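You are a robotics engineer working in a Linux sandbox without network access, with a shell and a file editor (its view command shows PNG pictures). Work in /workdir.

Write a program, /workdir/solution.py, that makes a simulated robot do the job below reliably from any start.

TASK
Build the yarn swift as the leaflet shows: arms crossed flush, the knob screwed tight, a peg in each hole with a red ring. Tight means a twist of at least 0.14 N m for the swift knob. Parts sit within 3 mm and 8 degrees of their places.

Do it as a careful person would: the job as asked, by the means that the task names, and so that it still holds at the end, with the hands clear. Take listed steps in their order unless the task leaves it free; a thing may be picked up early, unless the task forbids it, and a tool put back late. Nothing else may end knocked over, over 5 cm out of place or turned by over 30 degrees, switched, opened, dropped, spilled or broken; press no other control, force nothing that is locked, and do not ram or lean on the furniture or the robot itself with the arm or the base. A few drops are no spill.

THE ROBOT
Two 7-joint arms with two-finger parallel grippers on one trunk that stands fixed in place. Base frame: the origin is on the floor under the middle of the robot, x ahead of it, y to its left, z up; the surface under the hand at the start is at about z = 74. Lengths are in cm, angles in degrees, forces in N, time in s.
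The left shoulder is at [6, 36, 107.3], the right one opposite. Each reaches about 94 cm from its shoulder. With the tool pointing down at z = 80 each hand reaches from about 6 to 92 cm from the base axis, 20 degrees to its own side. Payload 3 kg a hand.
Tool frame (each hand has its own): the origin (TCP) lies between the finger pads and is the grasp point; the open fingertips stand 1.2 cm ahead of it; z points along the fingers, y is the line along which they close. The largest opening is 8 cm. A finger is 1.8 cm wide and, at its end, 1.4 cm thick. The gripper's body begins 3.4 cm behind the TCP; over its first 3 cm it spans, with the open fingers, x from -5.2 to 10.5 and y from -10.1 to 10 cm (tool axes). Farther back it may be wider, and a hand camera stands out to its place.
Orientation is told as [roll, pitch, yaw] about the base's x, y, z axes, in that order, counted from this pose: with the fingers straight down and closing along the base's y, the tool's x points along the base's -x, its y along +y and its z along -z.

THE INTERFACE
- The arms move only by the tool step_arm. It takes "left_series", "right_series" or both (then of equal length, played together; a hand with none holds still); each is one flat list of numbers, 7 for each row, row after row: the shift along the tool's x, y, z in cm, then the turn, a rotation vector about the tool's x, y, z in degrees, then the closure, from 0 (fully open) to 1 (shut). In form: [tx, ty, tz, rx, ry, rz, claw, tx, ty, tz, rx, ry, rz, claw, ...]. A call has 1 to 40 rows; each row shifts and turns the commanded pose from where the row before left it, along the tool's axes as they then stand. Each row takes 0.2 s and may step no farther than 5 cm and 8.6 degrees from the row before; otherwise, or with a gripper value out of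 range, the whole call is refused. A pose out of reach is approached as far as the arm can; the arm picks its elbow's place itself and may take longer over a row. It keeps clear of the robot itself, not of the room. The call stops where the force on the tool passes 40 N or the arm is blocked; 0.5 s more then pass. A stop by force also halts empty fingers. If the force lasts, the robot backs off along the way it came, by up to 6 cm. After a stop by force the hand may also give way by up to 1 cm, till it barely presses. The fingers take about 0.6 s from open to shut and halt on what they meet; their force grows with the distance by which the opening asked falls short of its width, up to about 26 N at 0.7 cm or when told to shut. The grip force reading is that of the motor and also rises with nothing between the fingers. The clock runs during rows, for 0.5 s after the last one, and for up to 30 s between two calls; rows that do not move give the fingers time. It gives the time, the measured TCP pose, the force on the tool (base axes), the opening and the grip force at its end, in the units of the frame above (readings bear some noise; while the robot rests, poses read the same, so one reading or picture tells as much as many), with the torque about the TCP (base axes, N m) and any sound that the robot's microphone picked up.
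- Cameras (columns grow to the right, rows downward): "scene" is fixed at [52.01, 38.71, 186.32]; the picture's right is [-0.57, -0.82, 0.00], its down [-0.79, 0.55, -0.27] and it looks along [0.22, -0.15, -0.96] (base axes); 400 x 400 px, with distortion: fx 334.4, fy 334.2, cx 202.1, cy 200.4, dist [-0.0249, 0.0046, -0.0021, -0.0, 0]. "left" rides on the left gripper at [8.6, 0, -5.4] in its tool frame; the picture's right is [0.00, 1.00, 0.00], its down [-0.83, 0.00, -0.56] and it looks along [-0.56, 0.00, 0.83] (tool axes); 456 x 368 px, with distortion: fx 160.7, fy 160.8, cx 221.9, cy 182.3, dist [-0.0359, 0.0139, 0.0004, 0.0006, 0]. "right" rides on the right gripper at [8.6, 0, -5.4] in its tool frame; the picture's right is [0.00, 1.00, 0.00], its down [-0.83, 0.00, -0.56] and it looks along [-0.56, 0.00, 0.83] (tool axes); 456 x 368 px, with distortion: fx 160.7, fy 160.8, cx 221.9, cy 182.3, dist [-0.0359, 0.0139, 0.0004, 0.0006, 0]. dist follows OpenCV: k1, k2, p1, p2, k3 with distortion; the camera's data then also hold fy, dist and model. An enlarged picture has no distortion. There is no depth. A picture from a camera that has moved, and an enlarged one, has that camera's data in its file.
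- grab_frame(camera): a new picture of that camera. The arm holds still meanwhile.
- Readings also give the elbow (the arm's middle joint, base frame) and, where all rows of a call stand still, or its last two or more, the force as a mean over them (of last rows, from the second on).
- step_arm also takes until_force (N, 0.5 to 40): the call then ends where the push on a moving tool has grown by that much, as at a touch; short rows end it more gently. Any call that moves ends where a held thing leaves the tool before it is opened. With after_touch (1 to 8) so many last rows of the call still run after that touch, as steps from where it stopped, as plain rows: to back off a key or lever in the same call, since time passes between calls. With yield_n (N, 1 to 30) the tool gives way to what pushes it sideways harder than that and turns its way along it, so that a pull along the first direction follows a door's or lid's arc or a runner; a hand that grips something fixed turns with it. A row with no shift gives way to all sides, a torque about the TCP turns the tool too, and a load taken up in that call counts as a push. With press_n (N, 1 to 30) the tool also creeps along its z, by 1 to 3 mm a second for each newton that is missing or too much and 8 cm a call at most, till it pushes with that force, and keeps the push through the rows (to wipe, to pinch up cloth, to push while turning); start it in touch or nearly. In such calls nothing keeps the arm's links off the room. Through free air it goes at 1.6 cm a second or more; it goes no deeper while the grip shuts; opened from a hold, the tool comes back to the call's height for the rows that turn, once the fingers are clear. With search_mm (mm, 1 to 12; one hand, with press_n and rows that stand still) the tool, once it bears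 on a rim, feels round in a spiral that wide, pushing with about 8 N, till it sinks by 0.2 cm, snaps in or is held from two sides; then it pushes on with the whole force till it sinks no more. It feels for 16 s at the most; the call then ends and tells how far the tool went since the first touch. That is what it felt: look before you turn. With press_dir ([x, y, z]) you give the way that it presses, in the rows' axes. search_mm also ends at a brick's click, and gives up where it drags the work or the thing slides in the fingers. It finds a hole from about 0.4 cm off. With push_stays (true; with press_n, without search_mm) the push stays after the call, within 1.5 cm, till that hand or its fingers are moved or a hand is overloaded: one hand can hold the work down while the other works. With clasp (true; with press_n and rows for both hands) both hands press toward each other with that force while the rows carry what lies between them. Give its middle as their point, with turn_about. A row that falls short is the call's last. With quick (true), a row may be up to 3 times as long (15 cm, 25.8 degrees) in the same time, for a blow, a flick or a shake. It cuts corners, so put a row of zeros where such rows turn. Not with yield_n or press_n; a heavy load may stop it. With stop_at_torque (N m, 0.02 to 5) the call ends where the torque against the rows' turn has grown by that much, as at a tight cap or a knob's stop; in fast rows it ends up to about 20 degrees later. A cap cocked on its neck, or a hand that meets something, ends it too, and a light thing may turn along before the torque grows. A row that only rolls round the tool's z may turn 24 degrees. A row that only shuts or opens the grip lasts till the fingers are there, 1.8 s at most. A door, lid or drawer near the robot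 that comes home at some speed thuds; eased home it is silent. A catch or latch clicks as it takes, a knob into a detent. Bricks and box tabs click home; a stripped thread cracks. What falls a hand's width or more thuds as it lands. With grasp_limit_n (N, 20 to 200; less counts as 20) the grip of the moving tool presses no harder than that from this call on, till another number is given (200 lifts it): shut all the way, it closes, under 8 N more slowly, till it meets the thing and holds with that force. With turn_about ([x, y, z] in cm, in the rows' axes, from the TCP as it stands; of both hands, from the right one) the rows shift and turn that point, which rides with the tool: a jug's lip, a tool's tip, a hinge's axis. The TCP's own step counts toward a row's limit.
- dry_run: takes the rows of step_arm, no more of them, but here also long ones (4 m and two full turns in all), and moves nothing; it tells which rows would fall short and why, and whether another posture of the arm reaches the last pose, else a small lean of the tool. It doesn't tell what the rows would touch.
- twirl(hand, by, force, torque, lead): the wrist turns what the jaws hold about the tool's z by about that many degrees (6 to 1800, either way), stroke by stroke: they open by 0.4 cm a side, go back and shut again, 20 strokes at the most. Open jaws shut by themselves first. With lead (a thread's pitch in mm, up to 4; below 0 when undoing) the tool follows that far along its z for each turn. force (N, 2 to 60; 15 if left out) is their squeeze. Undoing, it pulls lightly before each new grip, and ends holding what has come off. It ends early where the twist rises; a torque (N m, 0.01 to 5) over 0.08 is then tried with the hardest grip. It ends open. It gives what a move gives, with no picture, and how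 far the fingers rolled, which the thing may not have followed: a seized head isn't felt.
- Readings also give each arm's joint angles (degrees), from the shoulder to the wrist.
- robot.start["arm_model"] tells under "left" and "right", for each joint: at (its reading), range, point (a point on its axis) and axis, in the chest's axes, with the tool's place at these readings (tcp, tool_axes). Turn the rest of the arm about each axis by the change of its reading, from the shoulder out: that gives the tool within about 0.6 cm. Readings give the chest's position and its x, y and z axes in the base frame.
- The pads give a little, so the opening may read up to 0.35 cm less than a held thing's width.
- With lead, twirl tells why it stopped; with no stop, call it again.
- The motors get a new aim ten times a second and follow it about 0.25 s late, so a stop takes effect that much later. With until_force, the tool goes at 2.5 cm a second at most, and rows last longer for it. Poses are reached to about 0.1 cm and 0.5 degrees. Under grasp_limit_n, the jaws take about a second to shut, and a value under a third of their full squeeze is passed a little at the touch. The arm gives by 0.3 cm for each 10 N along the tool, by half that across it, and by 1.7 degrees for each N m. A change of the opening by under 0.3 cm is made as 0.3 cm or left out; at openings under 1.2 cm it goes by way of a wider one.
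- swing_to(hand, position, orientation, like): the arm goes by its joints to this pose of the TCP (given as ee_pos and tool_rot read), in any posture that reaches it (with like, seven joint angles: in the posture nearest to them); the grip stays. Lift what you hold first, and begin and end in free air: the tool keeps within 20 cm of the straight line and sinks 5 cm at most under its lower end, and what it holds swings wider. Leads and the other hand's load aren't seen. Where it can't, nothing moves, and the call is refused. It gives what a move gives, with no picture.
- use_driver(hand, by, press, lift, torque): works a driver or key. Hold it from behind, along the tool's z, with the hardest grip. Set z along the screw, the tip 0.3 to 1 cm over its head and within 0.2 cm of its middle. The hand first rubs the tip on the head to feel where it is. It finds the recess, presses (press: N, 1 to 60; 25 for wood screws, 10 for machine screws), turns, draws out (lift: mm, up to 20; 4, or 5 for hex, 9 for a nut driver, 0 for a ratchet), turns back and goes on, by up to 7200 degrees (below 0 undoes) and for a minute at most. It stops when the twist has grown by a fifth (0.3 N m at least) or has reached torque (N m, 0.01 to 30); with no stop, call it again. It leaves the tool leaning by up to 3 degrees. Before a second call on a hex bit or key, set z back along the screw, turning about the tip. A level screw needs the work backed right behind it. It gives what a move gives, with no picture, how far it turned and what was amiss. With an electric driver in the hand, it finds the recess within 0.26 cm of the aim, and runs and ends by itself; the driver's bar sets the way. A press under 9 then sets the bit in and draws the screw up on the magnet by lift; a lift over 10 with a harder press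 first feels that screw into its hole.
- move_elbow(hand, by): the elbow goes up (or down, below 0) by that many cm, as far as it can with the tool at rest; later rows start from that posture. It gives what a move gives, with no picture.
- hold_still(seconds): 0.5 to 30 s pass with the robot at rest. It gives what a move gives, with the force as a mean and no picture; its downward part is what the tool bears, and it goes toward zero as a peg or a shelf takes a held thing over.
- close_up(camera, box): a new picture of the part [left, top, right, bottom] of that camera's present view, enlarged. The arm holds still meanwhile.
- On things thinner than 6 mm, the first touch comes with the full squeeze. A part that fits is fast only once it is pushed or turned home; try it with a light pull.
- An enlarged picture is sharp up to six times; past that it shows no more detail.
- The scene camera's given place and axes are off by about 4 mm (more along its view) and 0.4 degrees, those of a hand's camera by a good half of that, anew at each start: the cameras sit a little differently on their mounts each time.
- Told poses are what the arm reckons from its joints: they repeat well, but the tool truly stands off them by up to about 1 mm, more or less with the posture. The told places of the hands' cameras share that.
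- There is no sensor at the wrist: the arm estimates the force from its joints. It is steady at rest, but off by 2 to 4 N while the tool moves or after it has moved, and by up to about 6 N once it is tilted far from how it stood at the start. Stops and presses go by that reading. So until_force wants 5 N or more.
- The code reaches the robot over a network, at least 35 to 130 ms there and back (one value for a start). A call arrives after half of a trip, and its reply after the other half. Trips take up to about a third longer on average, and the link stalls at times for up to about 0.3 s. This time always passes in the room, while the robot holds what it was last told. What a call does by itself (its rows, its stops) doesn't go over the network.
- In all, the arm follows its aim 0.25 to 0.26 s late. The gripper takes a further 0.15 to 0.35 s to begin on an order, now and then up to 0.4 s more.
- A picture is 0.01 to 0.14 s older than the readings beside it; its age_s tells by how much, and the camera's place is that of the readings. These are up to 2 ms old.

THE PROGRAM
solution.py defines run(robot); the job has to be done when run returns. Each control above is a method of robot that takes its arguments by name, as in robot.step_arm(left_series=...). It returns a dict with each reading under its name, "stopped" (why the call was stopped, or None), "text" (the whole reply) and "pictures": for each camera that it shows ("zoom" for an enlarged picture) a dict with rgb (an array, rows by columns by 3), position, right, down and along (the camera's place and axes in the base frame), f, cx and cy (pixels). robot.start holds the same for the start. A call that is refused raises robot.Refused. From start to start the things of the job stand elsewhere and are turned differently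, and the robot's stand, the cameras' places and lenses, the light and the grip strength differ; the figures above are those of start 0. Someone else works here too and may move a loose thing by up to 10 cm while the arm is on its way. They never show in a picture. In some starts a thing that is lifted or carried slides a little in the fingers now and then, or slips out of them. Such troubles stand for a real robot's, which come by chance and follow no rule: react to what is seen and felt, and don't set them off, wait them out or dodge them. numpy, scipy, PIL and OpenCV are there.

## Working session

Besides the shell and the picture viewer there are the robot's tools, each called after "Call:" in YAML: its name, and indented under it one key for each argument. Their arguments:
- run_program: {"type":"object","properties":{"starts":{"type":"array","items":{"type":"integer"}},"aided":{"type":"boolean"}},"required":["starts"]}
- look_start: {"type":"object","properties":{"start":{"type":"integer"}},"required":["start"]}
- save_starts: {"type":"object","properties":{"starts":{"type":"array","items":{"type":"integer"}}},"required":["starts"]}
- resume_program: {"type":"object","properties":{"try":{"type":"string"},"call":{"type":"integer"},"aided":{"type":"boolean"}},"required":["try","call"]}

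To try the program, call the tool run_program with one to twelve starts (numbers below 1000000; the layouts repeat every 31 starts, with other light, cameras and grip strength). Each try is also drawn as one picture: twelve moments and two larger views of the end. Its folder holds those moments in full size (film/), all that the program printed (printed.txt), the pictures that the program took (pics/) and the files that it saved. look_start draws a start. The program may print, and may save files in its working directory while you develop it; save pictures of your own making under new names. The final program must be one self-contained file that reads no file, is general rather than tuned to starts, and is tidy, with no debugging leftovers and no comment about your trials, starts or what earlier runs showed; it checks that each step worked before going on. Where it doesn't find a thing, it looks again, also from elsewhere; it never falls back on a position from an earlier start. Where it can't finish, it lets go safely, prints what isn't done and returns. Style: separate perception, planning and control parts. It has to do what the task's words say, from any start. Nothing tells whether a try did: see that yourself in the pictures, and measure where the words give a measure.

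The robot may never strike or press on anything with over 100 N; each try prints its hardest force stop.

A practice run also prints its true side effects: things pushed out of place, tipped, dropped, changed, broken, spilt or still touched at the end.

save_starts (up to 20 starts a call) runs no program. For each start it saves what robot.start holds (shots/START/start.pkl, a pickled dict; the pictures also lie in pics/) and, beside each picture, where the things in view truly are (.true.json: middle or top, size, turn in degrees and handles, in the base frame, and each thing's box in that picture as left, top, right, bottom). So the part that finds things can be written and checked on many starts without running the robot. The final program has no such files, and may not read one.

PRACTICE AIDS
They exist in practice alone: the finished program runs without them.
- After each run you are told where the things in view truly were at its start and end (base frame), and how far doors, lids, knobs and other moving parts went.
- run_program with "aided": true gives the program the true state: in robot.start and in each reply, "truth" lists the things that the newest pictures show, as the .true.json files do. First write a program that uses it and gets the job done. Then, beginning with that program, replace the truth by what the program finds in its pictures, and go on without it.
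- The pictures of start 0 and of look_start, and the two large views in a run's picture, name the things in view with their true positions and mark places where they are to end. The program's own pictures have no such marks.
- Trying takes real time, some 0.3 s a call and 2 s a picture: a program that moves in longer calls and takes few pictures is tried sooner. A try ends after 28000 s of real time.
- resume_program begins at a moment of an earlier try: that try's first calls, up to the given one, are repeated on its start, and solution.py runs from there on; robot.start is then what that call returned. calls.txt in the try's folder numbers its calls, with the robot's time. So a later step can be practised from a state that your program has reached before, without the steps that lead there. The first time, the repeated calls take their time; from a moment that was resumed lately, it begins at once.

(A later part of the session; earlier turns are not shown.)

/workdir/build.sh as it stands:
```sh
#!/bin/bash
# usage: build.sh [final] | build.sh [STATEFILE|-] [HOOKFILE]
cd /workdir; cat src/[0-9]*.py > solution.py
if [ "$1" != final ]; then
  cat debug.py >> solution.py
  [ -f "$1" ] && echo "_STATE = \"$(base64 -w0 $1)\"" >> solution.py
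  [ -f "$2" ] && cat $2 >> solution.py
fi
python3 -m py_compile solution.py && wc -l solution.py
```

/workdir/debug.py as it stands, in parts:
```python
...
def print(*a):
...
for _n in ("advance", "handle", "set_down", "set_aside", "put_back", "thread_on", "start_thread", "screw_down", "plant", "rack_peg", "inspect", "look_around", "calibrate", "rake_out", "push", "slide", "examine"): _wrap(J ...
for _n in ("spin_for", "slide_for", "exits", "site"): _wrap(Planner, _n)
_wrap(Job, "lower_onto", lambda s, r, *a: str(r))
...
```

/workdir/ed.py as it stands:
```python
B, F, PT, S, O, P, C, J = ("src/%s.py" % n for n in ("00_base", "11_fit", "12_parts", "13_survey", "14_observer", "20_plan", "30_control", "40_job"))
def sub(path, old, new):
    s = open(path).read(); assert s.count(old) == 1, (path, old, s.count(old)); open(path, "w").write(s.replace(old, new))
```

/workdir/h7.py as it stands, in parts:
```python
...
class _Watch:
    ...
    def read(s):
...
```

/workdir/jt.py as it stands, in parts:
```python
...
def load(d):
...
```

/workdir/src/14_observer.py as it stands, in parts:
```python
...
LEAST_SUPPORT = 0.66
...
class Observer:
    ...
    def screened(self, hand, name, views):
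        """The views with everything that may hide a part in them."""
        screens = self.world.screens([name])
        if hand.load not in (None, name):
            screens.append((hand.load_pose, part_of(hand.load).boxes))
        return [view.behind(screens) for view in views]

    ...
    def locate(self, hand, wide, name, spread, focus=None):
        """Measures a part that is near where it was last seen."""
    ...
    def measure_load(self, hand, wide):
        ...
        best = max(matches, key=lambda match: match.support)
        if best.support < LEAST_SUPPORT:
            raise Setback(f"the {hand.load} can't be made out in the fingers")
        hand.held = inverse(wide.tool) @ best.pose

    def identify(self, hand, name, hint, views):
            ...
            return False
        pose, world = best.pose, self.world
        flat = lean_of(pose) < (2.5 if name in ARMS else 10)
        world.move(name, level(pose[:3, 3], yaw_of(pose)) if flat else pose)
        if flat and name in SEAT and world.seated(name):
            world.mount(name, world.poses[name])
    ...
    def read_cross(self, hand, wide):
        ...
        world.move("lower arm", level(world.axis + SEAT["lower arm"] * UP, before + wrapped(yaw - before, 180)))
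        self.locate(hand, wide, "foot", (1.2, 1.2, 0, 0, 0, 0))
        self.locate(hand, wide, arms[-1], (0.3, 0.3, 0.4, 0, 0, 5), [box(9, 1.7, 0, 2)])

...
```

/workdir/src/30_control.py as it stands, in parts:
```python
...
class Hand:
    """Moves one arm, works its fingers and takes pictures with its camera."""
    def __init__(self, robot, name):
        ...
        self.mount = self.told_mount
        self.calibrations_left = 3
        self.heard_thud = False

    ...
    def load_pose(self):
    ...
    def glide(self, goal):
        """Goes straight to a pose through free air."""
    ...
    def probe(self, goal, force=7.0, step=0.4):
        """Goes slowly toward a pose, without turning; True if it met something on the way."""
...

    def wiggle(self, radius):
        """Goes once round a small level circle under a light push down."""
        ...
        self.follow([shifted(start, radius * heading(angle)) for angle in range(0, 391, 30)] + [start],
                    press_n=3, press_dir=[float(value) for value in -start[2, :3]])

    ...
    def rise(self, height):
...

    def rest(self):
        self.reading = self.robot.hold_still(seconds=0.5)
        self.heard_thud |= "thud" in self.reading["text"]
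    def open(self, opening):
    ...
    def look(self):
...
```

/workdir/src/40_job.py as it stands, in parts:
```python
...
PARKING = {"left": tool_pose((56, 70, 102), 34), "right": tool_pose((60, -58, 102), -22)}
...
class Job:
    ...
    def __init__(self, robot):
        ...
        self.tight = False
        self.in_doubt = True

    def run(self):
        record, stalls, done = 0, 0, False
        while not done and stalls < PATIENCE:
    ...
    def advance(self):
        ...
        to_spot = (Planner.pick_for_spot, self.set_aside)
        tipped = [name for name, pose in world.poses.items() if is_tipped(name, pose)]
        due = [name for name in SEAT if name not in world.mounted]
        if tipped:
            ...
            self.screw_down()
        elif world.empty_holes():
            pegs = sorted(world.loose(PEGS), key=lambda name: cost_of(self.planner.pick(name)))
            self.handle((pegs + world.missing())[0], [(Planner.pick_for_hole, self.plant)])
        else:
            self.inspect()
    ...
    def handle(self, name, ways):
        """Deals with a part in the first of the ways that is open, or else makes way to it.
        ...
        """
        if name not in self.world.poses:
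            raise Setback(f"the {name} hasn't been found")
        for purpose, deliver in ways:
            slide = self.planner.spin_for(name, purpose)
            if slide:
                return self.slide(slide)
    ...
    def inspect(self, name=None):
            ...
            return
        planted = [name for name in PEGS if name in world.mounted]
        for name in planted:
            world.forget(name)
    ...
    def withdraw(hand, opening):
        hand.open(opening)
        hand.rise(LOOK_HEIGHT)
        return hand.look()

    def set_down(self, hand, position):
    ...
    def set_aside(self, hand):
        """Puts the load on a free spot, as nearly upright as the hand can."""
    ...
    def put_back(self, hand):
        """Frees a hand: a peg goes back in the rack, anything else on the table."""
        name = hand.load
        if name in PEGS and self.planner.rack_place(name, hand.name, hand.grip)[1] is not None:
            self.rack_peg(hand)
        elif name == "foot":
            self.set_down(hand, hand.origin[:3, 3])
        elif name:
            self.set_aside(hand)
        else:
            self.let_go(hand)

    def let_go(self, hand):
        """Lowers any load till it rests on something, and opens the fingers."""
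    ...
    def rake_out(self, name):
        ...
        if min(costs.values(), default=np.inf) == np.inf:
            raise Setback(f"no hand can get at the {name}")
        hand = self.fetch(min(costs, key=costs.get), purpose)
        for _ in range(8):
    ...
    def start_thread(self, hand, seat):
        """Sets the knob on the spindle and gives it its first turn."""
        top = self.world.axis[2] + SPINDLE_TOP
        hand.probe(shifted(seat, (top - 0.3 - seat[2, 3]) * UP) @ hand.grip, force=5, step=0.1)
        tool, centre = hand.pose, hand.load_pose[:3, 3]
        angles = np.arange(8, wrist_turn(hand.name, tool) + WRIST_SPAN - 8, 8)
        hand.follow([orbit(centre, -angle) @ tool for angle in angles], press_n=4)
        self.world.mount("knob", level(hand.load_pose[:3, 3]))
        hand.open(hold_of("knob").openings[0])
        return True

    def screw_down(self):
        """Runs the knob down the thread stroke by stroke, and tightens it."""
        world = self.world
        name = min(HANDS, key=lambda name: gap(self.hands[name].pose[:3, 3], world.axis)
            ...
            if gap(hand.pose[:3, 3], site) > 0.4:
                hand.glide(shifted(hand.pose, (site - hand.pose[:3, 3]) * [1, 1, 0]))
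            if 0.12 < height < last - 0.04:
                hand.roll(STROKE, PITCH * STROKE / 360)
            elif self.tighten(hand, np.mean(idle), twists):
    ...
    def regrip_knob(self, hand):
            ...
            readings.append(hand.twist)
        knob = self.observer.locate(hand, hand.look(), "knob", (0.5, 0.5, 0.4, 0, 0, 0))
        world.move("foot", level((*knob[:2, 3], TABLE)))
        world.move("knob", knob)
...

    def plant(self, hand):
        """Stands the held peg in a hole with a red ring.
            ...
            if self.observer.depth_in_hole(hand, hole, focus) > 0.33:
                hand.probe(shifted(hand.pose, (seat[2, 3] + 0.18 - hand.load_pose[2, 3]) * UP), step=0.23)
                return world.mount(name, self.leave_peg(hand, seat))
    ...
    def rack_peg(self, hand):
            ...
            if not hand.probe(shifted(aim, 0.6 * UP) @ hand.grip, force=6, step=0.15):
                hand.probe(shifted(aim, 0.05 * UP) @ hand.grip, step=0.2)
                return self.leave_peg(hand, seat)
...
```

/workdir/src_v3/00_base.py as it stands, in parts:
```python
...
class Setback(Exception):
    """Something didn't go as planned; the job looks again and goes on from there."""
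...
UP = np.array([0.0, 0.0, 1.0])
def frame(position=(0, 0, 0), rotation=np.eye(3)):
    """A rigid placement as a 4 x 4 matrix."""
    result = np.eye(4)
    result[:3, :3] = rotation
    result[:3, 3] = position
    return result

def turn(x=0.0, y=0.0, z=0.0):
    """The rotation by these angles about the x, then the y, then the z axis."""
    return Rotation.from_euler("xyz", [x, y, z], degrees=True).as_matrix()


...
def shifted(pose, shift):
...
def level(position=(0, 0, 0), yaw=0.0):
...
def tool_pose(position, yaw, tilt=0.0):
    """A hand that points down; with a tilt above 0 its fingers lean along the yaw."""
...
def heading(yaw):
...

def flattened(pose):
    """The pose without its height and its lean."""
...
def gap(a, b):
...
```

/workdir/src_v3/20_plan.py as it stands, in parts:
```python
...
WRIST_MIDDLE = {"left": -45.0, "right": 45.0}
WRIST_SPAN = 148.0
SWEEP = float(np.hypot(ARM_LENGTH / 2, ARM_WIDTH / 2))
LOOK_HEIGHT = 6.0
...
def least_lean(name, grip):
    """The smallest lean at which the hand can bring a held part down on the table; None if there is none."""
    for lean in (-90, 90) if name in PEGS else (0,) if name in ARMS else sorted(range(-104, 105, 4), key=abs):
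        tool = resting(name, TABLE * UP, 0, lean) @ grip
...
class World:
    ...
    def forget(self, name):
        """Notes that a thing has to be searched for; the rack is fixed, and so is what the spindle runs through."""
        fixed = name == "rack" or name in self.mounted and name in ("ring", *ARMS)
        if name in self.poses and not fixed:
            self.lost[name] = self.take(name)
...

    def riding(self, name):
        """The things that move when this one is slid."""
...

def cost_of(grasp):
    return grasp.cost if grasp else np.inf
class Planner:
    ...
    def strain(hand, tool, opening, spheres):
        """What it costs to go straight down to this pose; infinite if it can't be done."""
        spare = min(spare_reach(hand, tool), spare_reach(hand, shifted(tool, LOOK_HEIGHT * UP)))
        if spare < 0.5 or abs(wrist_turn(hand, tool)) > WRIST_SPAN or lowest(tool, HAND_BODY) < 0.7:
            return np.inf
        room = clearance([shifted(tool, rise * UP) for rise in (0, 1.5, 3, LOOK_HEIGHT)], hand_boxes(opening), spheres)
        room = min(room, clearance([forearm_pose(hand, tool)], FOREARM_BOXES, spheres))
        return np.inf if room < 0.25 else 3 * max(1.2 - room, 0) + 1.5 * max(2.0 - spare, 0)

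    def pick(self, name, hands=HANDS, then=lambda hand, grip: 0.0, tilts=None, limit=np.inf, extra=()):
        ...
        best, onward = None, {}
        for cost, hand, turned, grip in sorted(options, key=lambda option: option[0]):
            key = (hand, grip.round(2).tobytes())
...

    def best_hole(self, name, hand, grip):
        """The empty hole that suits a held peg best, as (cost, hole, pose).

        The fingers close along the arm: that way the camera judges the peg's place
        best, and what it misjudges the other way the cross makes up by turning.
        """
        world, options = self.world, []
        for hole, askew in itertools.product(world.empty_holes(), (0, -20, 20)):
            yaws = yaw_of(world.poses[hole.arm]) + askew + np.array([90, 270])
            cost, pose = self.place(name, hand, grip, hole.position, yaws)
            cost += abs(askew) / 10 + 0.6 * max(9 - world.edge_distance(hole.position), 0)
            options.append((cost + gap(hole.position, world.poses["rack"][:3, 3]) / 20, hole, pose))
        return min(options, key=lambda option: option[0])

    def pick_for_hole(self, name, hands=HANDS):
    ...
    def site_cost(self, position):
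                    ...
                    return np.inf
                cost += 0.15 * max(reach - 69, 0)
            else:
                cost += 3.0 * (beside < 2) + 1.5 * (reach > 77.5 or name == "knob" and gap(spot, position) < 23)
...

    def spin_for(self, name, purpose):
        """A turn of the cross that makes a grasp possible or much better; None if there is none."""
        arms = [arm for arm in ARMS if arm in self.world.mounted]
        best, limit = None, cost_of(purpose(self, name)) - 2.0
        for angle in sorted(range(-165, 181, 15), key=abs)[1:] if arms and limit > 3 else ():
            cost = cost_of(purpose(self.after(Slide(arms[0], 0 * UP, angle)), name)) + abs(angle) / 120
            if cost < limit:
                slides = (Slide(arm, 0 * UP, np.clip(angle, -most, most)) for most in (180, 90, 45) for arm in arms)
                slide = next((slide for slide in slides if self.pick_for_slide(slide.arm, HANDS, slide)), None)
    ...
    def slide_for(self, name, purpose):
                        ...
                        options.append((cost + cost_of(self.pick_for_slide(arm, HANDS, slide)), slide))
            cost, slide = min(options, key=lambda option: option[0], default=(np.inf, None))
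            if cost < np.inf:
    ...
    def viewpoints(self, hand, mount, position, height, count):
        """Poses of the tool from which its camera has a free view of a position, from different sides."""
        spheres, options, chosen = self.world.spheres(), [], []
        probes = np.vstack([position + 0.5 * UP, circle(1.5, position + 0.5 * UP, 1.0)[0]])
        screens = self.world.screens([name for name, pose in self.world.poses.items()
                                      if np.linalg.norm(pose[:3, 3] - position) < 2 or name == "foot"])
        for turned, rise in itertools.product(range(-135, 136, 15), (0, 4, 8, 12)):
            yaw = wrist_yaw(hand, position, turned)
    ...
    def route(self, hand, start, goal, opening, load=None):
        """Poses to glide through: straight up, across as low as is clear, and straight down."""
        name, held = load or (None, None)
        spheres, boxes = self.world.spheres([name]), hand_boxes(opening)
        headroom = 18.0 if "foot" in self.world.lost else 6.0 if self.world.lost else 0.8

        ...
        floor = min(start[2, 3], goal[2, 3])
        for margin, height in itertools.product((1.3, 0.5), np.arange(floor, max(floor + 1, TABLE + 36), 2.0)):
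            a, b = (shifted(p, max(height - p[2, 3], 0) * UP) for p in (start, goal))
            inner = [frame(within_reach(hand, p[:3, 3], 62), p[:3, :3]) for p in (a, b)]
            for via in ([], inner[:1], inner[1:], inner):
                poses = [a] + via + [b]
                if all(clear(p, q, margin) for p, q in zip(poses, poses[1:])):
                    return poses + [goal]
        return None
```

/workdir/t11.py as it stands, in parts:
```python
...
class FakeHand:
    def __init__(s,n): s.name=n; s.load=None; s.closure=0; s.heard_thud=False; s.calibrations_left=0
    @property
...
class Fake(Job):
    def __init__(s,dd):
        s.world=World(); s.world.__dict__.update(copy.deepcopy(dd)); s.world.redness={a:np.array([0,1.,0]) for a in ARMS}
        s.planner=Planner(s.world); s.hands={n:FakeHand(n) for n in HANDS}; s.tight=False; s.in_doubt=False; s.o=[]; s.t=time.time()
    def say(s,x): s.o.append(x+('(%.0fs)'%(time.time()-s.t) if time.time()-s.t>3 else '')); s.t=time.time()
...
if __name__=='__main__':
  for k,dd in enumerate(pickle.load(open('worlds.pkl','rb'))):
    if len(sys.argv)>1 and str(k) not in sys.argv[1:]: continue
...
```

```bash
cd /workdir && rm -rf src_v4 && cp -r src src_v4 && python3 - <<'E'
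from ed import *
# ---- planning ----
sub(P,'''    for lean in (-90, 90) if name in PEGS else''','''    for lean in (-90, 90, 0) if name in PEGS else''')
sub(P,'''        room = clearance([shifted(tool, rise * UP) for rise in (0, 1.5, 3, LOOK_HEIGHT)], hand_boxes(opening), spheres)
        room = min(room, clearance([forearm_pose(hand, tool)], FOREARM_BOXES, spheres))
        return np.inf if room < 0.25 else 3 * max(1.2 - room, 0) + 1.5 * max(2.0 - spare, 0)
''','''        forearm = forearm_pose(hand, tool)
        room = clearance([shifted(tool, rise * UP) for rise in (0, 1.5, 3, LOOK_HEIGHT)], hand_boxes(opening), spheres)
        room = min(room, clearance([forearm], FOREARM_BOXES, spheres))
        if room < 0.25 or forearm[:3, 2] @ tool[:3, 2] > np.sin(np.radians(WRIST_BACKBEND)):
            return np.inf
        return 3 * max(1.2 - room, 0) + 1.5 * max(2.0 - spare, 0) + max(tilt_of(tool) - STEEP, 0) / 12
''')
sub(P,'''WRIST_SPAN = 148.0
''','''WRIST_SPAN, WRIST_BACKBEND = 148.0, 20.0
STEEP = 40.0
''')
sub(B,'''def flattened(pose):''','''def tilt_of(tool):
    """The angle by which a hand's fingers point away from straight down."""
    return 180.0 - lean_of(tool)


def flattened(pose):''')
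sub(P,'''        fixed = name == "rack" or name in self.mounted and name in ("ring", *ARMS)
''','''        fixed = (name == "rack" or name in self.mounted and name in ("ring", *ARMS)
                 or name == "foot" and "lower arm" in self.mounted)
''')
sub(P,'''the rack is fixed, and so is what the spindle runs through."""''','''the rack is fixed, and the swift holds together."""''')
sub(P,'''    def best_hole(self, name, hand, grip):
        """The empty hole that suits a held peg best, as (cost, hole, pose).

        The fingers close along the arm: that way the camera judges the peg's place
        best, and what it misjudges the other way the cross makes up by turning.
        """
        world, options = self.world, []
        for hole, askew in itertools.product(world.empty_holes(), (0, -20, 20)):
            yaws = yaw_of(world.poses[hole.arm]) + askew + np.array([90, 270])
            cost, pose = self.place(name, hand, grip, hole.position, yaws)
            cost += abs(askew) / 10 + 0.6 * max(9 - world.edge_distance(hole.position), 0)
            options.append((cost + gap(hole.position, world.poses["rack"][:3, 3]) / 20, hole, pose))
        return min(options, key=lambda option: option[0])
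''','''    def hole_place(self, name, hand, grip, hole):
        """The best pose for a held peg in a hole, as (cost, pose).

        The fingers close along the arm: that way the camera judges the peg's place
        best, and what it misjudges the other way the cross makes up by turning.
        """
        options = []
        for askew in (0, -20, 20):
            yaws = yaw_of(self.world.poses[hole.arm]) + askew + np.array([90, 270])
            cost, pose = self.place(name, hand, grip, hole.position, yaws)
            options.append((cost + abs(askew) / 10, pose))
        return min(options, key=first)

    def best_hole(self, name, hand, grip):
        """The empty hole that suits a held peg and the cross's balance best, as (cost, hole, pose)."""
        holes, options = self.world.empty_holes(), []
        for hole in holes:
            cost, pose = self.hole_place(name, hand, grip, hole)
            unbalances = sum(other.arm == hole.arm for other in holes) == 2 and len(holes) == 3
            options.append((cost + 3 * unbalances, hole, pose))
        return min(options, key=first)

    def planting_cost(self):
        """What it costs the hand next to the rack to fill all the empty holes while the cross stays as it is."""
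        world = self.world
        hand = nearest_hand(world.poses["rack"][:3, 3])
        return sum(min(tilt / 8 + self.hole_place(PEGS[0], hand, grip_on(PEGS[0], tilt), hole)[0]
                       for tilt in range(0, 21, 4)) + 0.15 * max(5 - world.edge_distance(hole.position), 0)
                   for hole in world.empty_holes())
''')
sub(P,'''def cost_of(grasp):''','''def first(option):
    return option[0]


def cost_of(grasp):''')
sub(P,'''                cost += 0.15 * max(reach - 69, 0)
''','''                cost += 0.6 * max(reach - 68, 0)
''')
sub(P,'''    def spin_for(self, name, purpose):
        """A turn of the cross that makes a grasp possible or much better; None if there is none."""
        arms = [arm for arm in ARMS if arm in self.world.mounted]
        best, limit = None, cost_of(purpose(self, name)) - 2.0
        for angle in sorted(range(-165, 181, 15), key=abs)[1:] if arms and limit > 3 else ():
            cost = cost_of(purpose(self.after(Slide(arms[0], 0 * UP, angle)), name)) + abs(angle) / 120
            if cost < limit:
''','''    def spin(self, rating, tolerated):
        """A turn of the cross that brings a rating of the planner's world well down; None if there is no need.

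        Turning may shake pegs out, so a cross that carries any only turns where nothing else will do.
        """
        arms = [arm for arm in ARMS if arm in self.world.mounted]
        present = rating(self)
        if not arms or present < (np.inf if self.world.planted() else tolerated):
            return None
        best, limit = None, present - 1.5
        for angle in sorted(range(-165, 181, 15), key=abs)[1:]:
            cost = rating(self.after(Slide(arms[0], 0 * UP, angle))) + abs(angle) / 120
            if cost < limit:
''')
sub(P,'''    def riding(self, name):''','''    def planted(self):
        return [name for name in PEGS if name in self.mounted]

    def riding(self, name):''')
sub(P,'''        spheres, options, chosen = self.world.spheres(), [], []
''','''        spheres, options, chosen = self.world.spheres(), [], []
        if "knob" in self.world.mounted and self.world.lost.keys() & PEGS:
            spheres = np.vstack([spheres] + [placed_balls(PEGS[0], level(hole.position))
                                             for hole in self.world.empty_holes()])
''')
sub(P,'''        """Poses to glide through: straight up, across as low as is clear, and straight down."""''',
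'''        """Poses to glide through: straight up, across as low as is clear, and straight down.

        A hand that is tilted far is set upright before it turns, so that its wrist doesn't flip over.
        """''')
sub(P,'''        for margin, height in itertools.product((1.3, 0.5), np.arange(floor, max(floor + 1, TABLE + 36), 2.0)):
            a, b = (shifted(p, max(height - p[2, 3], 0) * UP) for p in (start, goal))
            inner = [frame(within_reach(hand, p[:3, 3], 62), p[:3, :3]) for p in (a, b)]
            for via in ([], inner[:1], inner[1:], inner):
                poses = [a] + via + [b]
                if all(clear(p, q, margin) for p, q in zip(poses, poses[1:])):
                    return poses + [goal]
        return None''','''        direct = max(tilt_of(start), tilt_of(goal)) < STEEP or abs(wrapped(yaw_of(start) - yaw_of(goal))) < 30
        for margin, height in itertools.product((1.3, 0.5, 0.15), np.arange(floor, max(floor + 1, TABLE + 36), 2.0)):
            a, b = (shifted(p, max(height - p[2, 3], 0) * UP) for p in (start, goal))
            near = [tool_pose(within_reach(hand, p[:3, 3], 68), yaw_of(p)) for p in (a, b)]
            for via in ([], near[:1], near[1:], near) if direct else (near,):
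                poses = [a] + via + [b]
                if all(clear(p, q, margin) for p, q in zip(poses, poses[1:])):
                    return poses + [goal]
        return None''')
s=open(P).read().replace("key=lambda option: option[0])","key=first)").replace("key=lambda option: option[0], default","key=first, default"); open(P,'w').write(s)
# ---- perception ----
sub(O,'''        screens = self.world.screens([name])
''','''        screens = self.world.screens([name])
        if name == "foot":
            screens += [(pose, part_of(lost).boxes) for lost in SEAT for pose in self.world.spindle_hints(lost)]
''')
sub(O,'''        if best.support < LEAST_SUPPORT:
            return False
        pose, world = best.pose, self.world
''','''        pose, world = best.pose, self.world
        if best.support < LEAST_SUPPORT or name in PEGS and middle_of(name, pose)[2] < TABLE + 0.6:
            return False
''')
sub(O,'''        self.locate(hand, wide, "foot", (1.2, 1.2, 0, 0, 0, 0))
''','''        self.locate(hand, wide, "foot", (2.0, 2.0, 0, 0, 0, 0))
''')
# ---- control ----
sub(C,'''    def wiggle(self, radius):''','''    def wiggle(self, radius, push=3):''')
sub(C,'''press_n=3, press_dir''','''press_n=push, press_dir''')
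sub(C,'''    def rest(self):
        self.reading = self.robot.hold_still(seconds=0.5)''','''    def rest(self, seconds=0.5):
        self.reading = self.robot.hold_still(seconds=seconds)''')
sub(C,'''        self.calibrations_left = 3
''','''        self.calibrations_left, self.failed_returns = 3, 0
''')
sub(J,'''        self.in_doubt = True

    def run(self):''','''        self.in_doubt = True
        self.out_of_reach = set()

    def run(self):''')
sub(J,'''        tipped = [name for name, pose in world.poses.items() if is_tipped(name, pose)]
''','''        tipped = [name for name, pose in world.poses.items() if is_tipped(name, pose) and name not in self.out_of_reach]
''')
sub(J,'''        elif world.empty_holes():
            pegs = sorted(world.loose(PEGS), key=lambda name: cost_of(self.planner.pick(name)))
            self.handle((pegs + world.missing())[0], [(Planner.pick_for_hole, self.plant)])
        else:''','''        elif world.empty_holes():
            self.fill_hole()
        else:''')
sub(J,'''            slide = self.planner.spin_for(name, purpose)
''','''            slide = self.planner.spin(lambda planner: cost_of(purpose(planner, name)), 5.0)
''')
sub(J,'''        if name not in self.world.poses:
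            raise Setback(f"the {name} hasn't been found")
        for purpose''','''        if name not in self.world.poses or name in self.out_of_reach:
            self.out_of_reach.clear()
            raise Setback(f"the {name} isn't at hand")
        for purpose''')
sub(J,'''            raise Setback(f"no hand can get at the {name}")
''','''            self.out_of_reach.add(name)
            raise Setback(f"no hand can get at the {name}")
''')
sub(J,'''    def plant(self, hand):''','''    def fill_hole(self):
        """Plants the handiest peg, once the cross stands so that all its empty holes are in reach, if it can."""
        world, planner = self.world, self.planner
        pegs = sorted(world.loose(PEGS), key=lambda name: cost_of(planner.pick(name)) + 50 * (name in self.out_of_reach))
        name = (pegs + [name for name in PEGS if name not in world.poses] + ["next peg"])[0]
        slide = planner.spin(Planner.planting_cost, 0.0) if pegs else None
        if slide:
            self.slide(slide)
        elif pegs and name not in self.out_of_reach and planner.pick_for_hole(name):
            self.plant(self.fetch(name, Planner.pick_for_hole))
        else:
            self.handle(name, [(Planner.pick_for_hole, self.plant)])

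    def plant(self, hand):''')
sub(J,'''(seat[2, 3] + 0.18 - hand.load_pose[2, 3])''','''(seat[2, 3] - hand.load_pose[2, 3])''')
sub(J,'''hand.probe(shifted(aim, 0.05 * UP) @ hand.grip, step=0.2)''','''hand.probe(aim @ hand.grip, step=0.2)''')
sub(J,'''        hand.open(opening)
        hand.rise(LOOK_HEIGHT)''','''        hand.open(opening)
        hand.rest(1.0)
        hand.rise(LOOK_HEIGHT)''')
sub(J,'''        """Frees a hand: a peg goes back in the rack, anything else on the table."""
        name = hand.load
        if name in PEGS and self.planner.rack_place(name, hand.name, hand.grip)[1] is not None:
            self.rack_peg(hand)
        elif name == "foot":
            self.set_down(hand, hand.origin[:3, 3])
        elif name:
            self.set_aside(hand)
        else:
            self.let_go(hand)
''','''        """Frees a hand: a peg goes back in the rack if it can, anything else on the table."""
        name, failures = hand.load, hand.failed_returns
        hand.failed_returns += 1
        if not name or failures > 3:
            self.let_go(hand)
        elif name in PEGS and failures < 2 and self.planner.rack_place(name, hand.name, hand.grip)[1] is not None:
            self.rack_peg(hand)
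        elif name == "foot":
            self.set_down(hand, hand.origin[:3, 3])
        else:
            self.set_aside(hand)
        hand.failed_returns = 0
''')
sub(J,'''        planted = [name for name in PEGS if name in world.mounted]
''','''        planted = world.planted()
''')
sub(J,'''        """Sets the knob on the spindle and gives it its first turn."""
        top = self.world.axis[2] + SPINDLE_TOP
        hand.probe(shifted(seat, (top - 0.3 - seat[2, 3]) * UP) @ hand.grip, force=5, step=0.1)
''','''        """Sets the knob on the spindle and gives it its first turn; False if it stays on the spindle's tip."""
        entered = TABLE + SPINDLE_TOP - 0.3
        hand.probe(shifted(seat, (entered - seat[2, 3]) * UP) @ hand.grip, force=5, step=0.1)
''')
sub(J,'''press_n=4)
        self.world.mount("knob"''','''press_n=4)
        for radius in (0.1, 0.22):
            if hand.load_pose[2, 3] > entered:
                hand.wiggle(radius, 7)
        if hand.load_pose[2, 3] > entered:
            hand.rise(1.5)
            return False
        self.world.mount("knob"''')
sub(J,'''                hand.glide(shifted(hand.pose, (site - hand.pose[:3, 3]) * [1, 1, 0]))
''','''                hand.glide(shifted(hand.pose, (site - hand.pose[:3, 3]) * [1, 1, 0]))
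                world.move("foot", level(site))
''')
sub(J,'''        knob = self.observer.locate(hand, hand.look(), "knob", (0.5, 0.5, 0.4, 0, 0, 0))
        world.move("foot"''','''        knob = self.observer.locate(hand, hand.look(), "knob", (1.0, 1.0, 0.4, 0, 0, 0))
        world.move("foot"''')
s=open('t11.py').read().replace("s.in_doubt=False;","s.in_doubt=False; s.out_of_reach=set();"); open('t11.py','w').write(s)
E
grep -n "spin_for\|best_hole" debug.py | cut -c1-160; sed -i 's/spin_for/spin/' debug.py
cat > lay.sh <<'E'
./build.sh final >/dev/null; (timeout 550 python3 t11.py $(seq 0 2 30) > /tmp/a.txt 2>&1 & timeout 550 python3 t11.py $(seq 1 2 29) > /tmp/b.txt 2>&1; wait); cat /tmp/a.txt /tmp/b.txt | sort -n | sed -E 's/ \| /|/g; s/peg [0-9]:/p/g; s/\([0-9]+s\)//g; s/(ring|lower|upper|knob):([lr]) t-?[0-9]+ c[0-9.]+/\1\2/g; s/foot:([lr]) t-?[0-9]+ c[0-9.]+/F\1/; s/SLIDE [a-z]+ \[[-0. ]+\]/SPIN/g; s/ringr\|lowerl\|upperl\|knobr/../; s/ l0//g; s/PUSH [^|]*/P/g; s/ c[0-9.]+//g; s/\.//g; s/LAY //g' | cut -c1-170
E
bash lay.sh
```

```text
89:for _n in ("spin_for", "slide_for", "exits", "site"): _wrap(Planner, _n)
                                           ~~~~~~~~~~~~~^^^^^^
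                                           ~~~~~~~~~~~~~^^^^^^
                                ^^^^^^^^^^^^^^^^^^^
                                ^^^^^^^^^^^^^^^^^^^
                                ~~~~~~~~~~~~~~^^
                                ~~~~~~~~~~~~~~^^
                               ~~~~^^
                               ~~~~^^
       ~~~~~~~~~^^
       ~~~~~~~~~^^
    elif "lower arm" in due and selfmake_room():
    elif "lower arm" in due and selfmake_room():
    if sadvance(): return True
    if sadvance(): return True
    name, failures = handload, handfailed_returns
    name, failures = handload, handfailed_returns
    return selfslide(slide) if slide else selfrake_out(name)
    return selfslide(slide) if slide else selfrake_out(name)
    selfhandle(awkward[0], [(Plannerpick_for_spot, selfset_aside)])
    selfhandle(awkward[0], [(Plannerpick_for_spot, selfset_aside)])
    selfput_back(hand)
    selfput_back(hand)
    t=timetime(); J=Fake(dd); Jgo(); print(k,'|'join(Jo),'%0fs'%(timetime()-t),flush=True)
    t=timetime(); J=Fake(dd); Jgo(); print(k,'|'join(Jo),'%0fs'%(timetime()-t),flush=True)
    ~~~~~~~~~~~^^^^^^^^^^^^^^^^^^^^^^^^^^^^^^^^^^^^^^^^^^^^^^^^^^^^^^^
    ~~~~~~~~~~~^^^^^^^^^^^^^^^^^^^^^^^^^^^^^^^^^^^^^^^^^^^^^^^^^^^^^^^
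    ~~~~~~~~~~~~~^^^^^^
    ~~~~~~~~~~~~~^^^^^^
  File "/workdir/src/40_jobpy", line 107, in handle
  File "/workdir/src/40_jobpy", line 107, in handle
  File "/workdir/src/40_jobpy", line 123, in make_room
  File "/workdir/src/40_jobpy", line 123, in make_room
  File "/workdir/src/40_jobpy", line 333, in put_back
  File "/workdir/src/40_jobpy", line 333, in put_back
  File "/workdir/src/40_jobpy", line 382, in rake_out
  File "/workdir/src/40_jobpy", line 382, in rake_out
  File "/workdir/src/40_jobpy", line 79, in advance
  File "/workdir/src/40_jobpy", line 79, in advance
  File "/workdir/t11py", line 45, in go
  File "/workdir/t11py", line 45, in go
  File "/workdir/t11py", line 52, in <module>
  File "/workdir/t11py", line 52, in <module>
0 Fl|[65 10]|knobl|[81 25]|ringl|lowerl|upperl|knobl|SPIN -30|pr t0|pr t0|pr t20|pl t20 5s
AttributeError: 'FakeHand' object has no attribute 'failed_returns'
AttributeError: 'FakeHand' object has no attribute 'failed_returns'
Traceback (most recent call last):
Traceback (most recent call last):
1 Fl|[63  1]||pr t0|pr t0|pr t0|pr t8 3s
2 Fl|[61  5]||SPIN -30|pr t0|pr t0|pr t0|pr t0 4s
3 Fl|[64  6]|ringl|lowerl|upperl|knobr|SPIN -30|pr t0|pr t8|pr t0|pr t12 4s
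5 Fr|[61  6]||SPIN -30|pr t0|pr t0|pr t0|pr t4 4s
7 Fl|[59  7]||pr t0|pr t0|pr t0|pr t8 3s
9 Fl|[60  5]|knobr|[ 66 -18]|ringl|lowerl|upperl|knobr|pr t0|pr t0|pr t0|pr t4 5s
11 Fl|[61  4]|ringl|SLIDE low [-5  0] 0|lowerl|upperl|knobr|pr t0|pr t0|pr t0|pr t8 4s
13 Fl|[61  4]|knobr|[ 64 -18]||pr t0|pr t0|pr t0|pr t8 5s
```

```bash
cd /workdir && sed -i 's/s.calibrations_left=0/s.calibrations_left=0; s.failed_returns=0/' t11.py && sed -i 's/| sort -n |/| grep -v "^  " | sort -n |/' lay.sh && bash lay.sh | sed -E 's/ringl\|lowerl\|upperl\|knob/~/'
```

```text
0 Fl|[65 10]|knobl|[81 25]|~l|SPIN -30|pr t0|pr t0|pr t20|pl t20 5s
1 Fl|[63  1]||pr t0|pr t0|pr t0|pr t8 3s
2 Fl|[61  5]||SPIN -30|pr t0|pr t0|pr t0|pr t0 4s
3 Fl|[64  6]|~r|SPIN -30|pr t0|pr t8|pr t0|pr t12 3s
4 Fl|[60  8]|pr t0|P|P|RACKED|~r|SPIN -15|pr t0|pr t0|pr t0|pr t8 40s
5 Fr|[61  6]||SPIN -30|pr t0|pr t0|pr t0|pr t4 4s
6 Fl|[64  1]|knobr|[ 71 -20]||SPIN -30|pr t0|pr t0|pr t0|pr t4 6s
7 Fl|[59  7]||pr t0|pr t0|pr t0|pr t8 3s
8 Fl|[63  1]|knobr|[ 66 -22]||pr t0|pr t0|pr t0|pr t8 5s
9 Fl|[60  5]|knobr|[ 66 -18]|~r|pr t0|pr t0|pr t0|pr t4 5s
10 Fl|[63  1]|pr t0|P|RACKED|knobr|[ 81 -45]||pr t0|pr t0|pr t0|pr t8 18s
11 Fl|[61  4]|ringl|SLIDE low [-5  0] 0|lowerl|upperl|knobr|pr t0|pr t0|pr t0|pr t8 3s
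12 Fr|[66 -4]||SPIN -30|pr t0|pr t0|pr t0|pr t0 4s
13 Fl|[61  4]|knobr|[ 64 -18]||pr t0|pr t0|pr t0|pr t8 5s
14 Fl|[65 -2]||SPIN -30|pr t0|pr t0|pr t0|pr t0 4s
15 ringl|[ 61 -12]|Fl|[59  9]|pr t0|P|P|RACKED|knobl|[78 20]|ringr|lowerl|upperl|knobl|SPIN -15|pr t0|pr t0|pr t0|pl t4 50s
16 Fl|[59 11]|knobl|[74 -5]|~r|SPIN -30|pr t0|pr t4|pr t0|pr t12 6s
17 Fl|[62  2]|ringl|lowerl|upperl|SPIN -45|knobr|pr t0|pr t0|pr t0|pr t4 4s
18 Fl|[59  9]|knobl|[78 20]|~l|SPIN -15|pr t0|pr t0|pr t0|pl t4 5s
19 Fl|[61 13]||SPIN -30|pr t0|pr t16|pr t0|pr t20 4s
20 Fl|[61 10]|knobl|[ 64 -12]||SPIN -15|pr t0|pr t4|pr t0|pr t20 6s
21 Fl|[61  4]||pr t0|pr t0|pr t0|pr t8 3s
22 Fl|[61  4]|pr t0|P|P|RACKED|knobr|[ 66 -18]||pr t0|pr t0|pr t0|pr t8 47s
23 Fl|[64  3]|ringr|lowerl|upperl|SPIN 15|knobr|SPIN 45|pr t0|pr t0|pr t0|pr t4 5s
24 Fl|[65  4]|knobr|[ 71 -18]||SPIN -30|pr t0|pr t8|pr t0|pr t12 6s
25 Fl|[59  9]|~r|SPIN -15|pr t0|pr t0|pr t0|pr t4 3s
26 Fl|[61  4]|knobr|[ 61 -18]||pr t0|pr t0|pr t0|pr t8 5s
27 Fl|[61 12]|knobr|[ 58 -20]||SPIN -30|pr t0|pl t8|pr t0|pr t20 5s
28 Fl|[60  8]|~r|SPIN -15|pr t0|pr t0|pr t0|pr t8 4s
29 Fl|[60 10]|pr t-4|P|P|P|P|P|RACKED|knobl|[78 22]|~l|SPIN -30|pr t0|pr t4|pr t0|pl t4 88s
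30 Fl|[63  1]|knobr|[ 66 -35]||pr t0|pr t0|pr t0|pr t8 5s
```

```bash
cd /workdir && cat > t13.py <<'E'
from t11 import *
class F2(Fake):
    def rack_peg(s,h):
        _,p=s.planner.rack_place(h.load,h.name,h.grip)
        v=s.planner.viewpoints(h.name,MOUNT,s.world.poses['rack'][:3,3],22,1)
        for q in v:
            if s.planner.route(h.name,shifted(h.pose,2.5*UP),q,1.3,(h.load,h.held)) is None: s.say('NOROUTE1')
            h.pose=shifted(q,-2.5*UP)
        s.carry_to(h,p,4); s.world.move(h.load,p); s.say('RACK%d/%d'%(tilt_of(h.pose),wrapped(yaw_of(h.pose)-bearing(h.name,h.pose[:3,3])))); h.load=None
        if s.planner.route(h.name,shifted(h.pose,6*UP),PARKING[h.name],2.6) is None: s.say('NOROUTE2')
s0=pickle.load(open(sorted(glob.glob('shots/*/start.pkl'))[0],'rb'))
class R: start=s0
MOUNT=Hand(R,'right').mount
rng=np.random.default_rng(int(sys.argv[1])); W=pickle.load(open('worlds.pkl','rb'))
for k in map(int,sys.argv[2:]):
    J=Fake(W[k]); J.go(); base=J.world
    for i in range(5):
        K=F2(base.__dict__); K.tight=True; w=K.world; w.take('peg 1')
        while True:
            pos=w.axis+rng.uniform(10,28)*heading(rng.uniform(0,360)); p=resting('peg 1',pos,rng.uniform(0,360),90)
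            sp=w.spheres(); sp=sp[sp[:,2]-sp[:,3]<TABLE+2]
            if w.edge_distance(pos)>2 and spacing(placed_balls('peg 1',p),sp)>0: break
        w.move('peg 1',p); t=time.time(); K.go(8); print(k,pos[:2].round(),round(yaw_of(p)),'|'.join(K.o),flush=True)
E
(timeout 400 python3 t13.py 1 1 3 7 > /tmp/a.txt 2>&1 & timeout 400 python3 t13.py 2 12 20 26 > /tmp/b.txt 2>&1; wait); cat /tmp/a.txt /tmp/b.txt | sed -E 's/peg [0-9]:/p/g; s/ c[0-9.]+//g; s/SLIDE [a-z]+ \[[-0. ]+\]/SPIN/g; s/PUSH [^|]*/P/g; s/\.//g' | cut -c1-130
```

```text
1 [81 -5] 52 SPIN 105(23s)|pr t118(36s)|LAY [ 63 -25] l90(11s)|pr t50(4s)|RACK49/0|pr t0
1 [63 -9] -166 SLIDE upp [0 5] 30(7s)|pr t-94(38s)|LAY [ 66 -15] l90(12s)|pr t50(4s)|RACK50/0|pr t0
1 [ 67 -14] -251 SPIN 45(132s)|pr t-98(35s)|LAY [ 64 -22] l90(10s)|pr t66(3s)|RACK65/-45|pr t0
```

```bash
cd /workdir && python3 - <<'E'
from ed import *
sub(J,'''            slide = self.planner.spin(lambda planner: cost_of(purpose(planner, name)), 5.0)
            if slide:
                return self.slide(slide)
            if purpose(self.planner, name):
                return deliver(self.fetch(name, purpose))
        slide = self.planner.slide_for(name, Planner.pick_plainly if deliver == self.set_aside else purpose)
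''','''            aim = Planner.pick_plainly if deliver in (self.set_aside, self.rack_peg) else purpose
            grasp = purpose(self.planner, name)
            if not (grasp and self.world.planted()):
                slide = self.planner.spin(lambda planner: cost_of(aim(planner, name)), 5.0)
                if slide:
                    return self.slide(slide)
            if grasp:
                return deliver(self.fetch(name, purpose))
        slide = self.planner.slide_for(name, aim)
''')
sub(J,'''        if slide:
            self.slide(slide)
        elif pegs and name not in self.out_of_reach and planner.pick_for_hole(name):
            self.plant(self.fetch(name, Planner.pick_for_hole))
        else:
            self.handle(name, [(Planner.pick_for_hole, self.plant)])
''','''        return self.slide(slide) if slide else self.handle(name, [(Planner.pick_for_hole, self.plant)])
''')
sub(P,'''        forearm = forearm_pose(hand, tool)
        room = clearance([shifted(tool, rise * UP) for rise in (0, 1.5, 3, LOOK_HEIGHT)], hand_boxes(opening), spheres)
        room = min(room, clearance([forearm], FOREARM_BOXES, spheres))
        if room < 0.25 or forearm[:3, 2] @ tool[:3, 2] > np.sin(np.radians(WRIST_BACKBEND)):
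            return np.inf
        return''','''        forearm, room = forearm_pose(hand, tool), np.inf
        if forearm[:3, 2] @ tool[:3, 2] > np.sin(np.radians(WRIST_BACKBEND)):
            return np.inf
        stages = [(shifted(tool, rise * UP), hand_boxes(opening)) for rise in (0, 1.5, 3, LOOK_HEIGHT)]
        for pose, boxes in stages + [(forearm, FOREARM_BOXES)]:
            room = min(room, clearance([pose], boxes, spheres))
            if room < 0.25:
                return np.inf
        return''')
sub(P,'''        spare = min(spare_reach(hand, tool), spare_reach(hand, shifted(tool, LOOK_HEIGHT * UP)))
        if spare < 0.5 or abs(wrist_turn(hand, tool)) > WRIST_SPAN or lowest(tool, HAND_BODY) < 0.7:
            return np.inf
''','''        spare = min(spare_reach(hand, tool), spare_reach(hand, shifted(tool, LOOK_HEIGHT * UP)))
        if spare < 0.5 or lowest(tool, HAND_BODY) < 0.7 or abs(wrist_turn(hand, tool)) > WRIST_SPAN:
            return np.inf
''')
sub(B,'''    return Rotation.from_euler("xyz", [x, y, z], degrees=True).as_matrix()
''','''    (cx, cy, cz), (sx, sy, sz) = np.cos(np.radians([x, y, z])).tolist(), np.sin(np.radians([x, y, z])).tolist()
    return np.array([[cz * cy, cz * sy * sx - sz * cx, cz * sy * cx + sz * sx],
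                     [sz * cy, sz * sy * sx + cz * cx, sz * sy * cx - cz * sx],
                     [-sy, cy * sx, cy * cx]])
''')
sub(B,'''    result = np.eye(4)
    result[:3, :3] = rotation
    result[:3, 3] = position
''','''    result = np.zeros((4, 4))
    result[:3, :3], result[:3, 3], result[3, 3] = rotation, position, 1.0
''')
E
./build.sh final; timeout 100 python3 - <<'E' 2>&1 | tail -25 | cut -c1-130
import sys,cProfile,pstats,signal
sys.argv=['x','1']
exec(open('t13.py').read())
print(np.abs(turn(10,20,30)-Rotation.from_euler("xyz",[10,20,30],degrees=True).as_matrix()).max())
J=Fake(W[1]); J.go(); K=F2(J.world.__dict__); K.tight=True; w=K.world; w.take('peg 1'); w.move('peg 1',resting('peg 1',np.array([63,-9,74.]),-166,90))
p=cProfile.Profile(); p.runcall(K.go,8); print(K.o); pstats.Stats(p).sort_stats('cumtime').print_stats(18)
E
```

```text
2468 solution.py

   Ordered by: cumulative time
   List reduced from 283 to 18 due to restriction <18>

   ncalls  tottime  percall  cumtime  percall filename:lineno(function)
        1    0.000    0.000    6.144    6.144 /workdir/t11.py:42(go)
        4    0.000    0.000    6.144    1.536 /workdir/src/40_job.py:60(advance)
        3    0.000    0.000    6.129    2.043 /workdir/src/40_job.py:92(handle)
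       33    0.045    0.001    5.426    0.164 /workdir/src/20_plan.py:361(pick)
    32616    0.201    0.000    4.199    0.000 /workdir/src/20_plan.py:345(strain)
       90    0.002    0.000    3.202    0.036 /workdir/src/20_plan.py:572(pick_plainly)
        1    0.001    0.001    2.588    2.588 /workdir/src/20_plan.py:629(slide_for)
    24697    1.410    0.000    2.552    0.000 /workdir/src/20_plan.py:69(clearance)
        3    0.000    0.000    2.242    0.747 /workdir/src/20_plan.py:474(pick_for_rack)
      219    0.002    0.000    2.008    0.009 /workdir/src/20_plan.py:469(rack_place)
      915    0.062    0.000    2.005    0.002 /workdir/src/20_plan.py:385(place)
      218    0.000    0.000    1.986    0.009 /workdir/src/20_plan.py:477(<lambda>)
   246877    1.201    0.000    1.201    0.000 {method 'reduce' of 'numpy.ufunc' objects}
        3    0.000    0.000    1.174    0.391 /workdir/src/20_plan.py:610(spin)
       48    0.000    0.000    1.159    0.024 /workdir/src/40_job.py:104(<lambda>)
        2    0.000    0.000    1.117    0.559 /workdir/t11.py:12(fetch)
    65516    0.070    0.000    0.924    0.000 /workdir/src/20_plan.py:100(spare_reach)
```

```bash
cd /workdir && (timeout 240 python3 t13.py 1 1 3 7 > /tmp/a.txt 2>&1 & timeout 240 python3 t13.py 2 12 20 26 > /tmp/b.txt 2>&1; wait); cat /tmp/a.txt /tmp/b.txt | sed -E 's/peg [0-9]:/p/g; s/ c[0-9.]+//g; s/SLIDE [a-z]+ \[[-0. ]+\]/SPIN/g; s/PUSH [^|]*/P/g; s/\.//g; s/\([0-9]s\)//g' | cut -c1-130
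```

```text
1 [81 -5] 52 SPIN 105|pr t118(14s)|LAY [ 63 -25] l90|pr t50|RACK50/0|pr t0
1 [63 -9] -166 SLIDE upp [0 5] 30|pr t-94(15s)|LAY [ 66 -15] l90|pr t50|RACK50/0|pr t0
1 [ 67 -14] -251 SPIN 45|pr t-98(16s)|LAY [ 64 -22] l90|pr t66|RACK65/-45|pr t0
```

```bash
cd /workdir && sed -i 's/w.move(.peg 1.,p); t=time.time(); K.go(8)/w.move("peg 1",p); import faulthandler; faulthandler.dump_traceback_later(35,exit=True); print(pos.round(),round(yaw_of(p)),w.axis.round(),round(yaw_of(w.poses["lower arm"])),end=" ",flush=True); K.go(8)/' t13.py && (timeout 100 python3 t13.py 2 12 > /tmp/b.txt 2>&1 & timeout 100 python3 t13.py 3 20 > /tmp/a.txt 2>&1; wait); cat /tmp/b.txt /tmp/a.txt | sed 's/  File "\/workdir\/src\///' | cut -c1-170 | head -40
```

```text
[62. 10. 74.] -67 [66. -4. 74.] -109 Timeout (0:00:35)!
Thread 0x00007f5f6ecfc780 (most recent call first):
20_plan.py", line 102 in spare_reach
20_plan.py", line 348 in strain
20_plan.py", line 395 in place
20_plan.py", line 471 in rack_place
20_plan.py", line 477 in <lambda>
20_plan.py", line 379 in pick
20_plan.py", line 477 in pick_for_rack
20_plan.py", line 547 in spots
20_plan.py", line 554 in spots
20_plan.py", line 559 in find
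20_plan.py", line 570 in <lambda>
20_plan.py", line 379 in pick
20_plan.py", line 570 in pick_for_spot
40_job.py", line 102 in handle
40_job.py", line 78 in advance
  File "/workdir/t11.py", line 45 in go
  File "/workdir/t13.py", line 23 in <module>
[78. 21. 74.] -204 [61. 10. 74.] -85 Timeout (0:00:35)!
Thread 0x00007fb299565780 (most recent call first):
00_base.py", line 47 in turn
00_base.py", line 87 in tool_pose
20_plan.py", line 181 in tipped_grips
20_plan.py", line 367 in pick
20_plan.py", line 477 in pick_for_rack
20_plan.py", line 547 in spots
20_plan.py", line 554 in spots
20_plan.py", line 559 in find
20_plan.py", line 570 in <lambda>
20_plan.py", line 379 in pick
20_plan.py", line 570 in pick_for_spot
40_job.py", line 102 in handle
40_job.py", line 78 in advance
  File "/workdir/t11.py", line 45 in go
  File "/workdir/t13.py", line 23 in <module>
```

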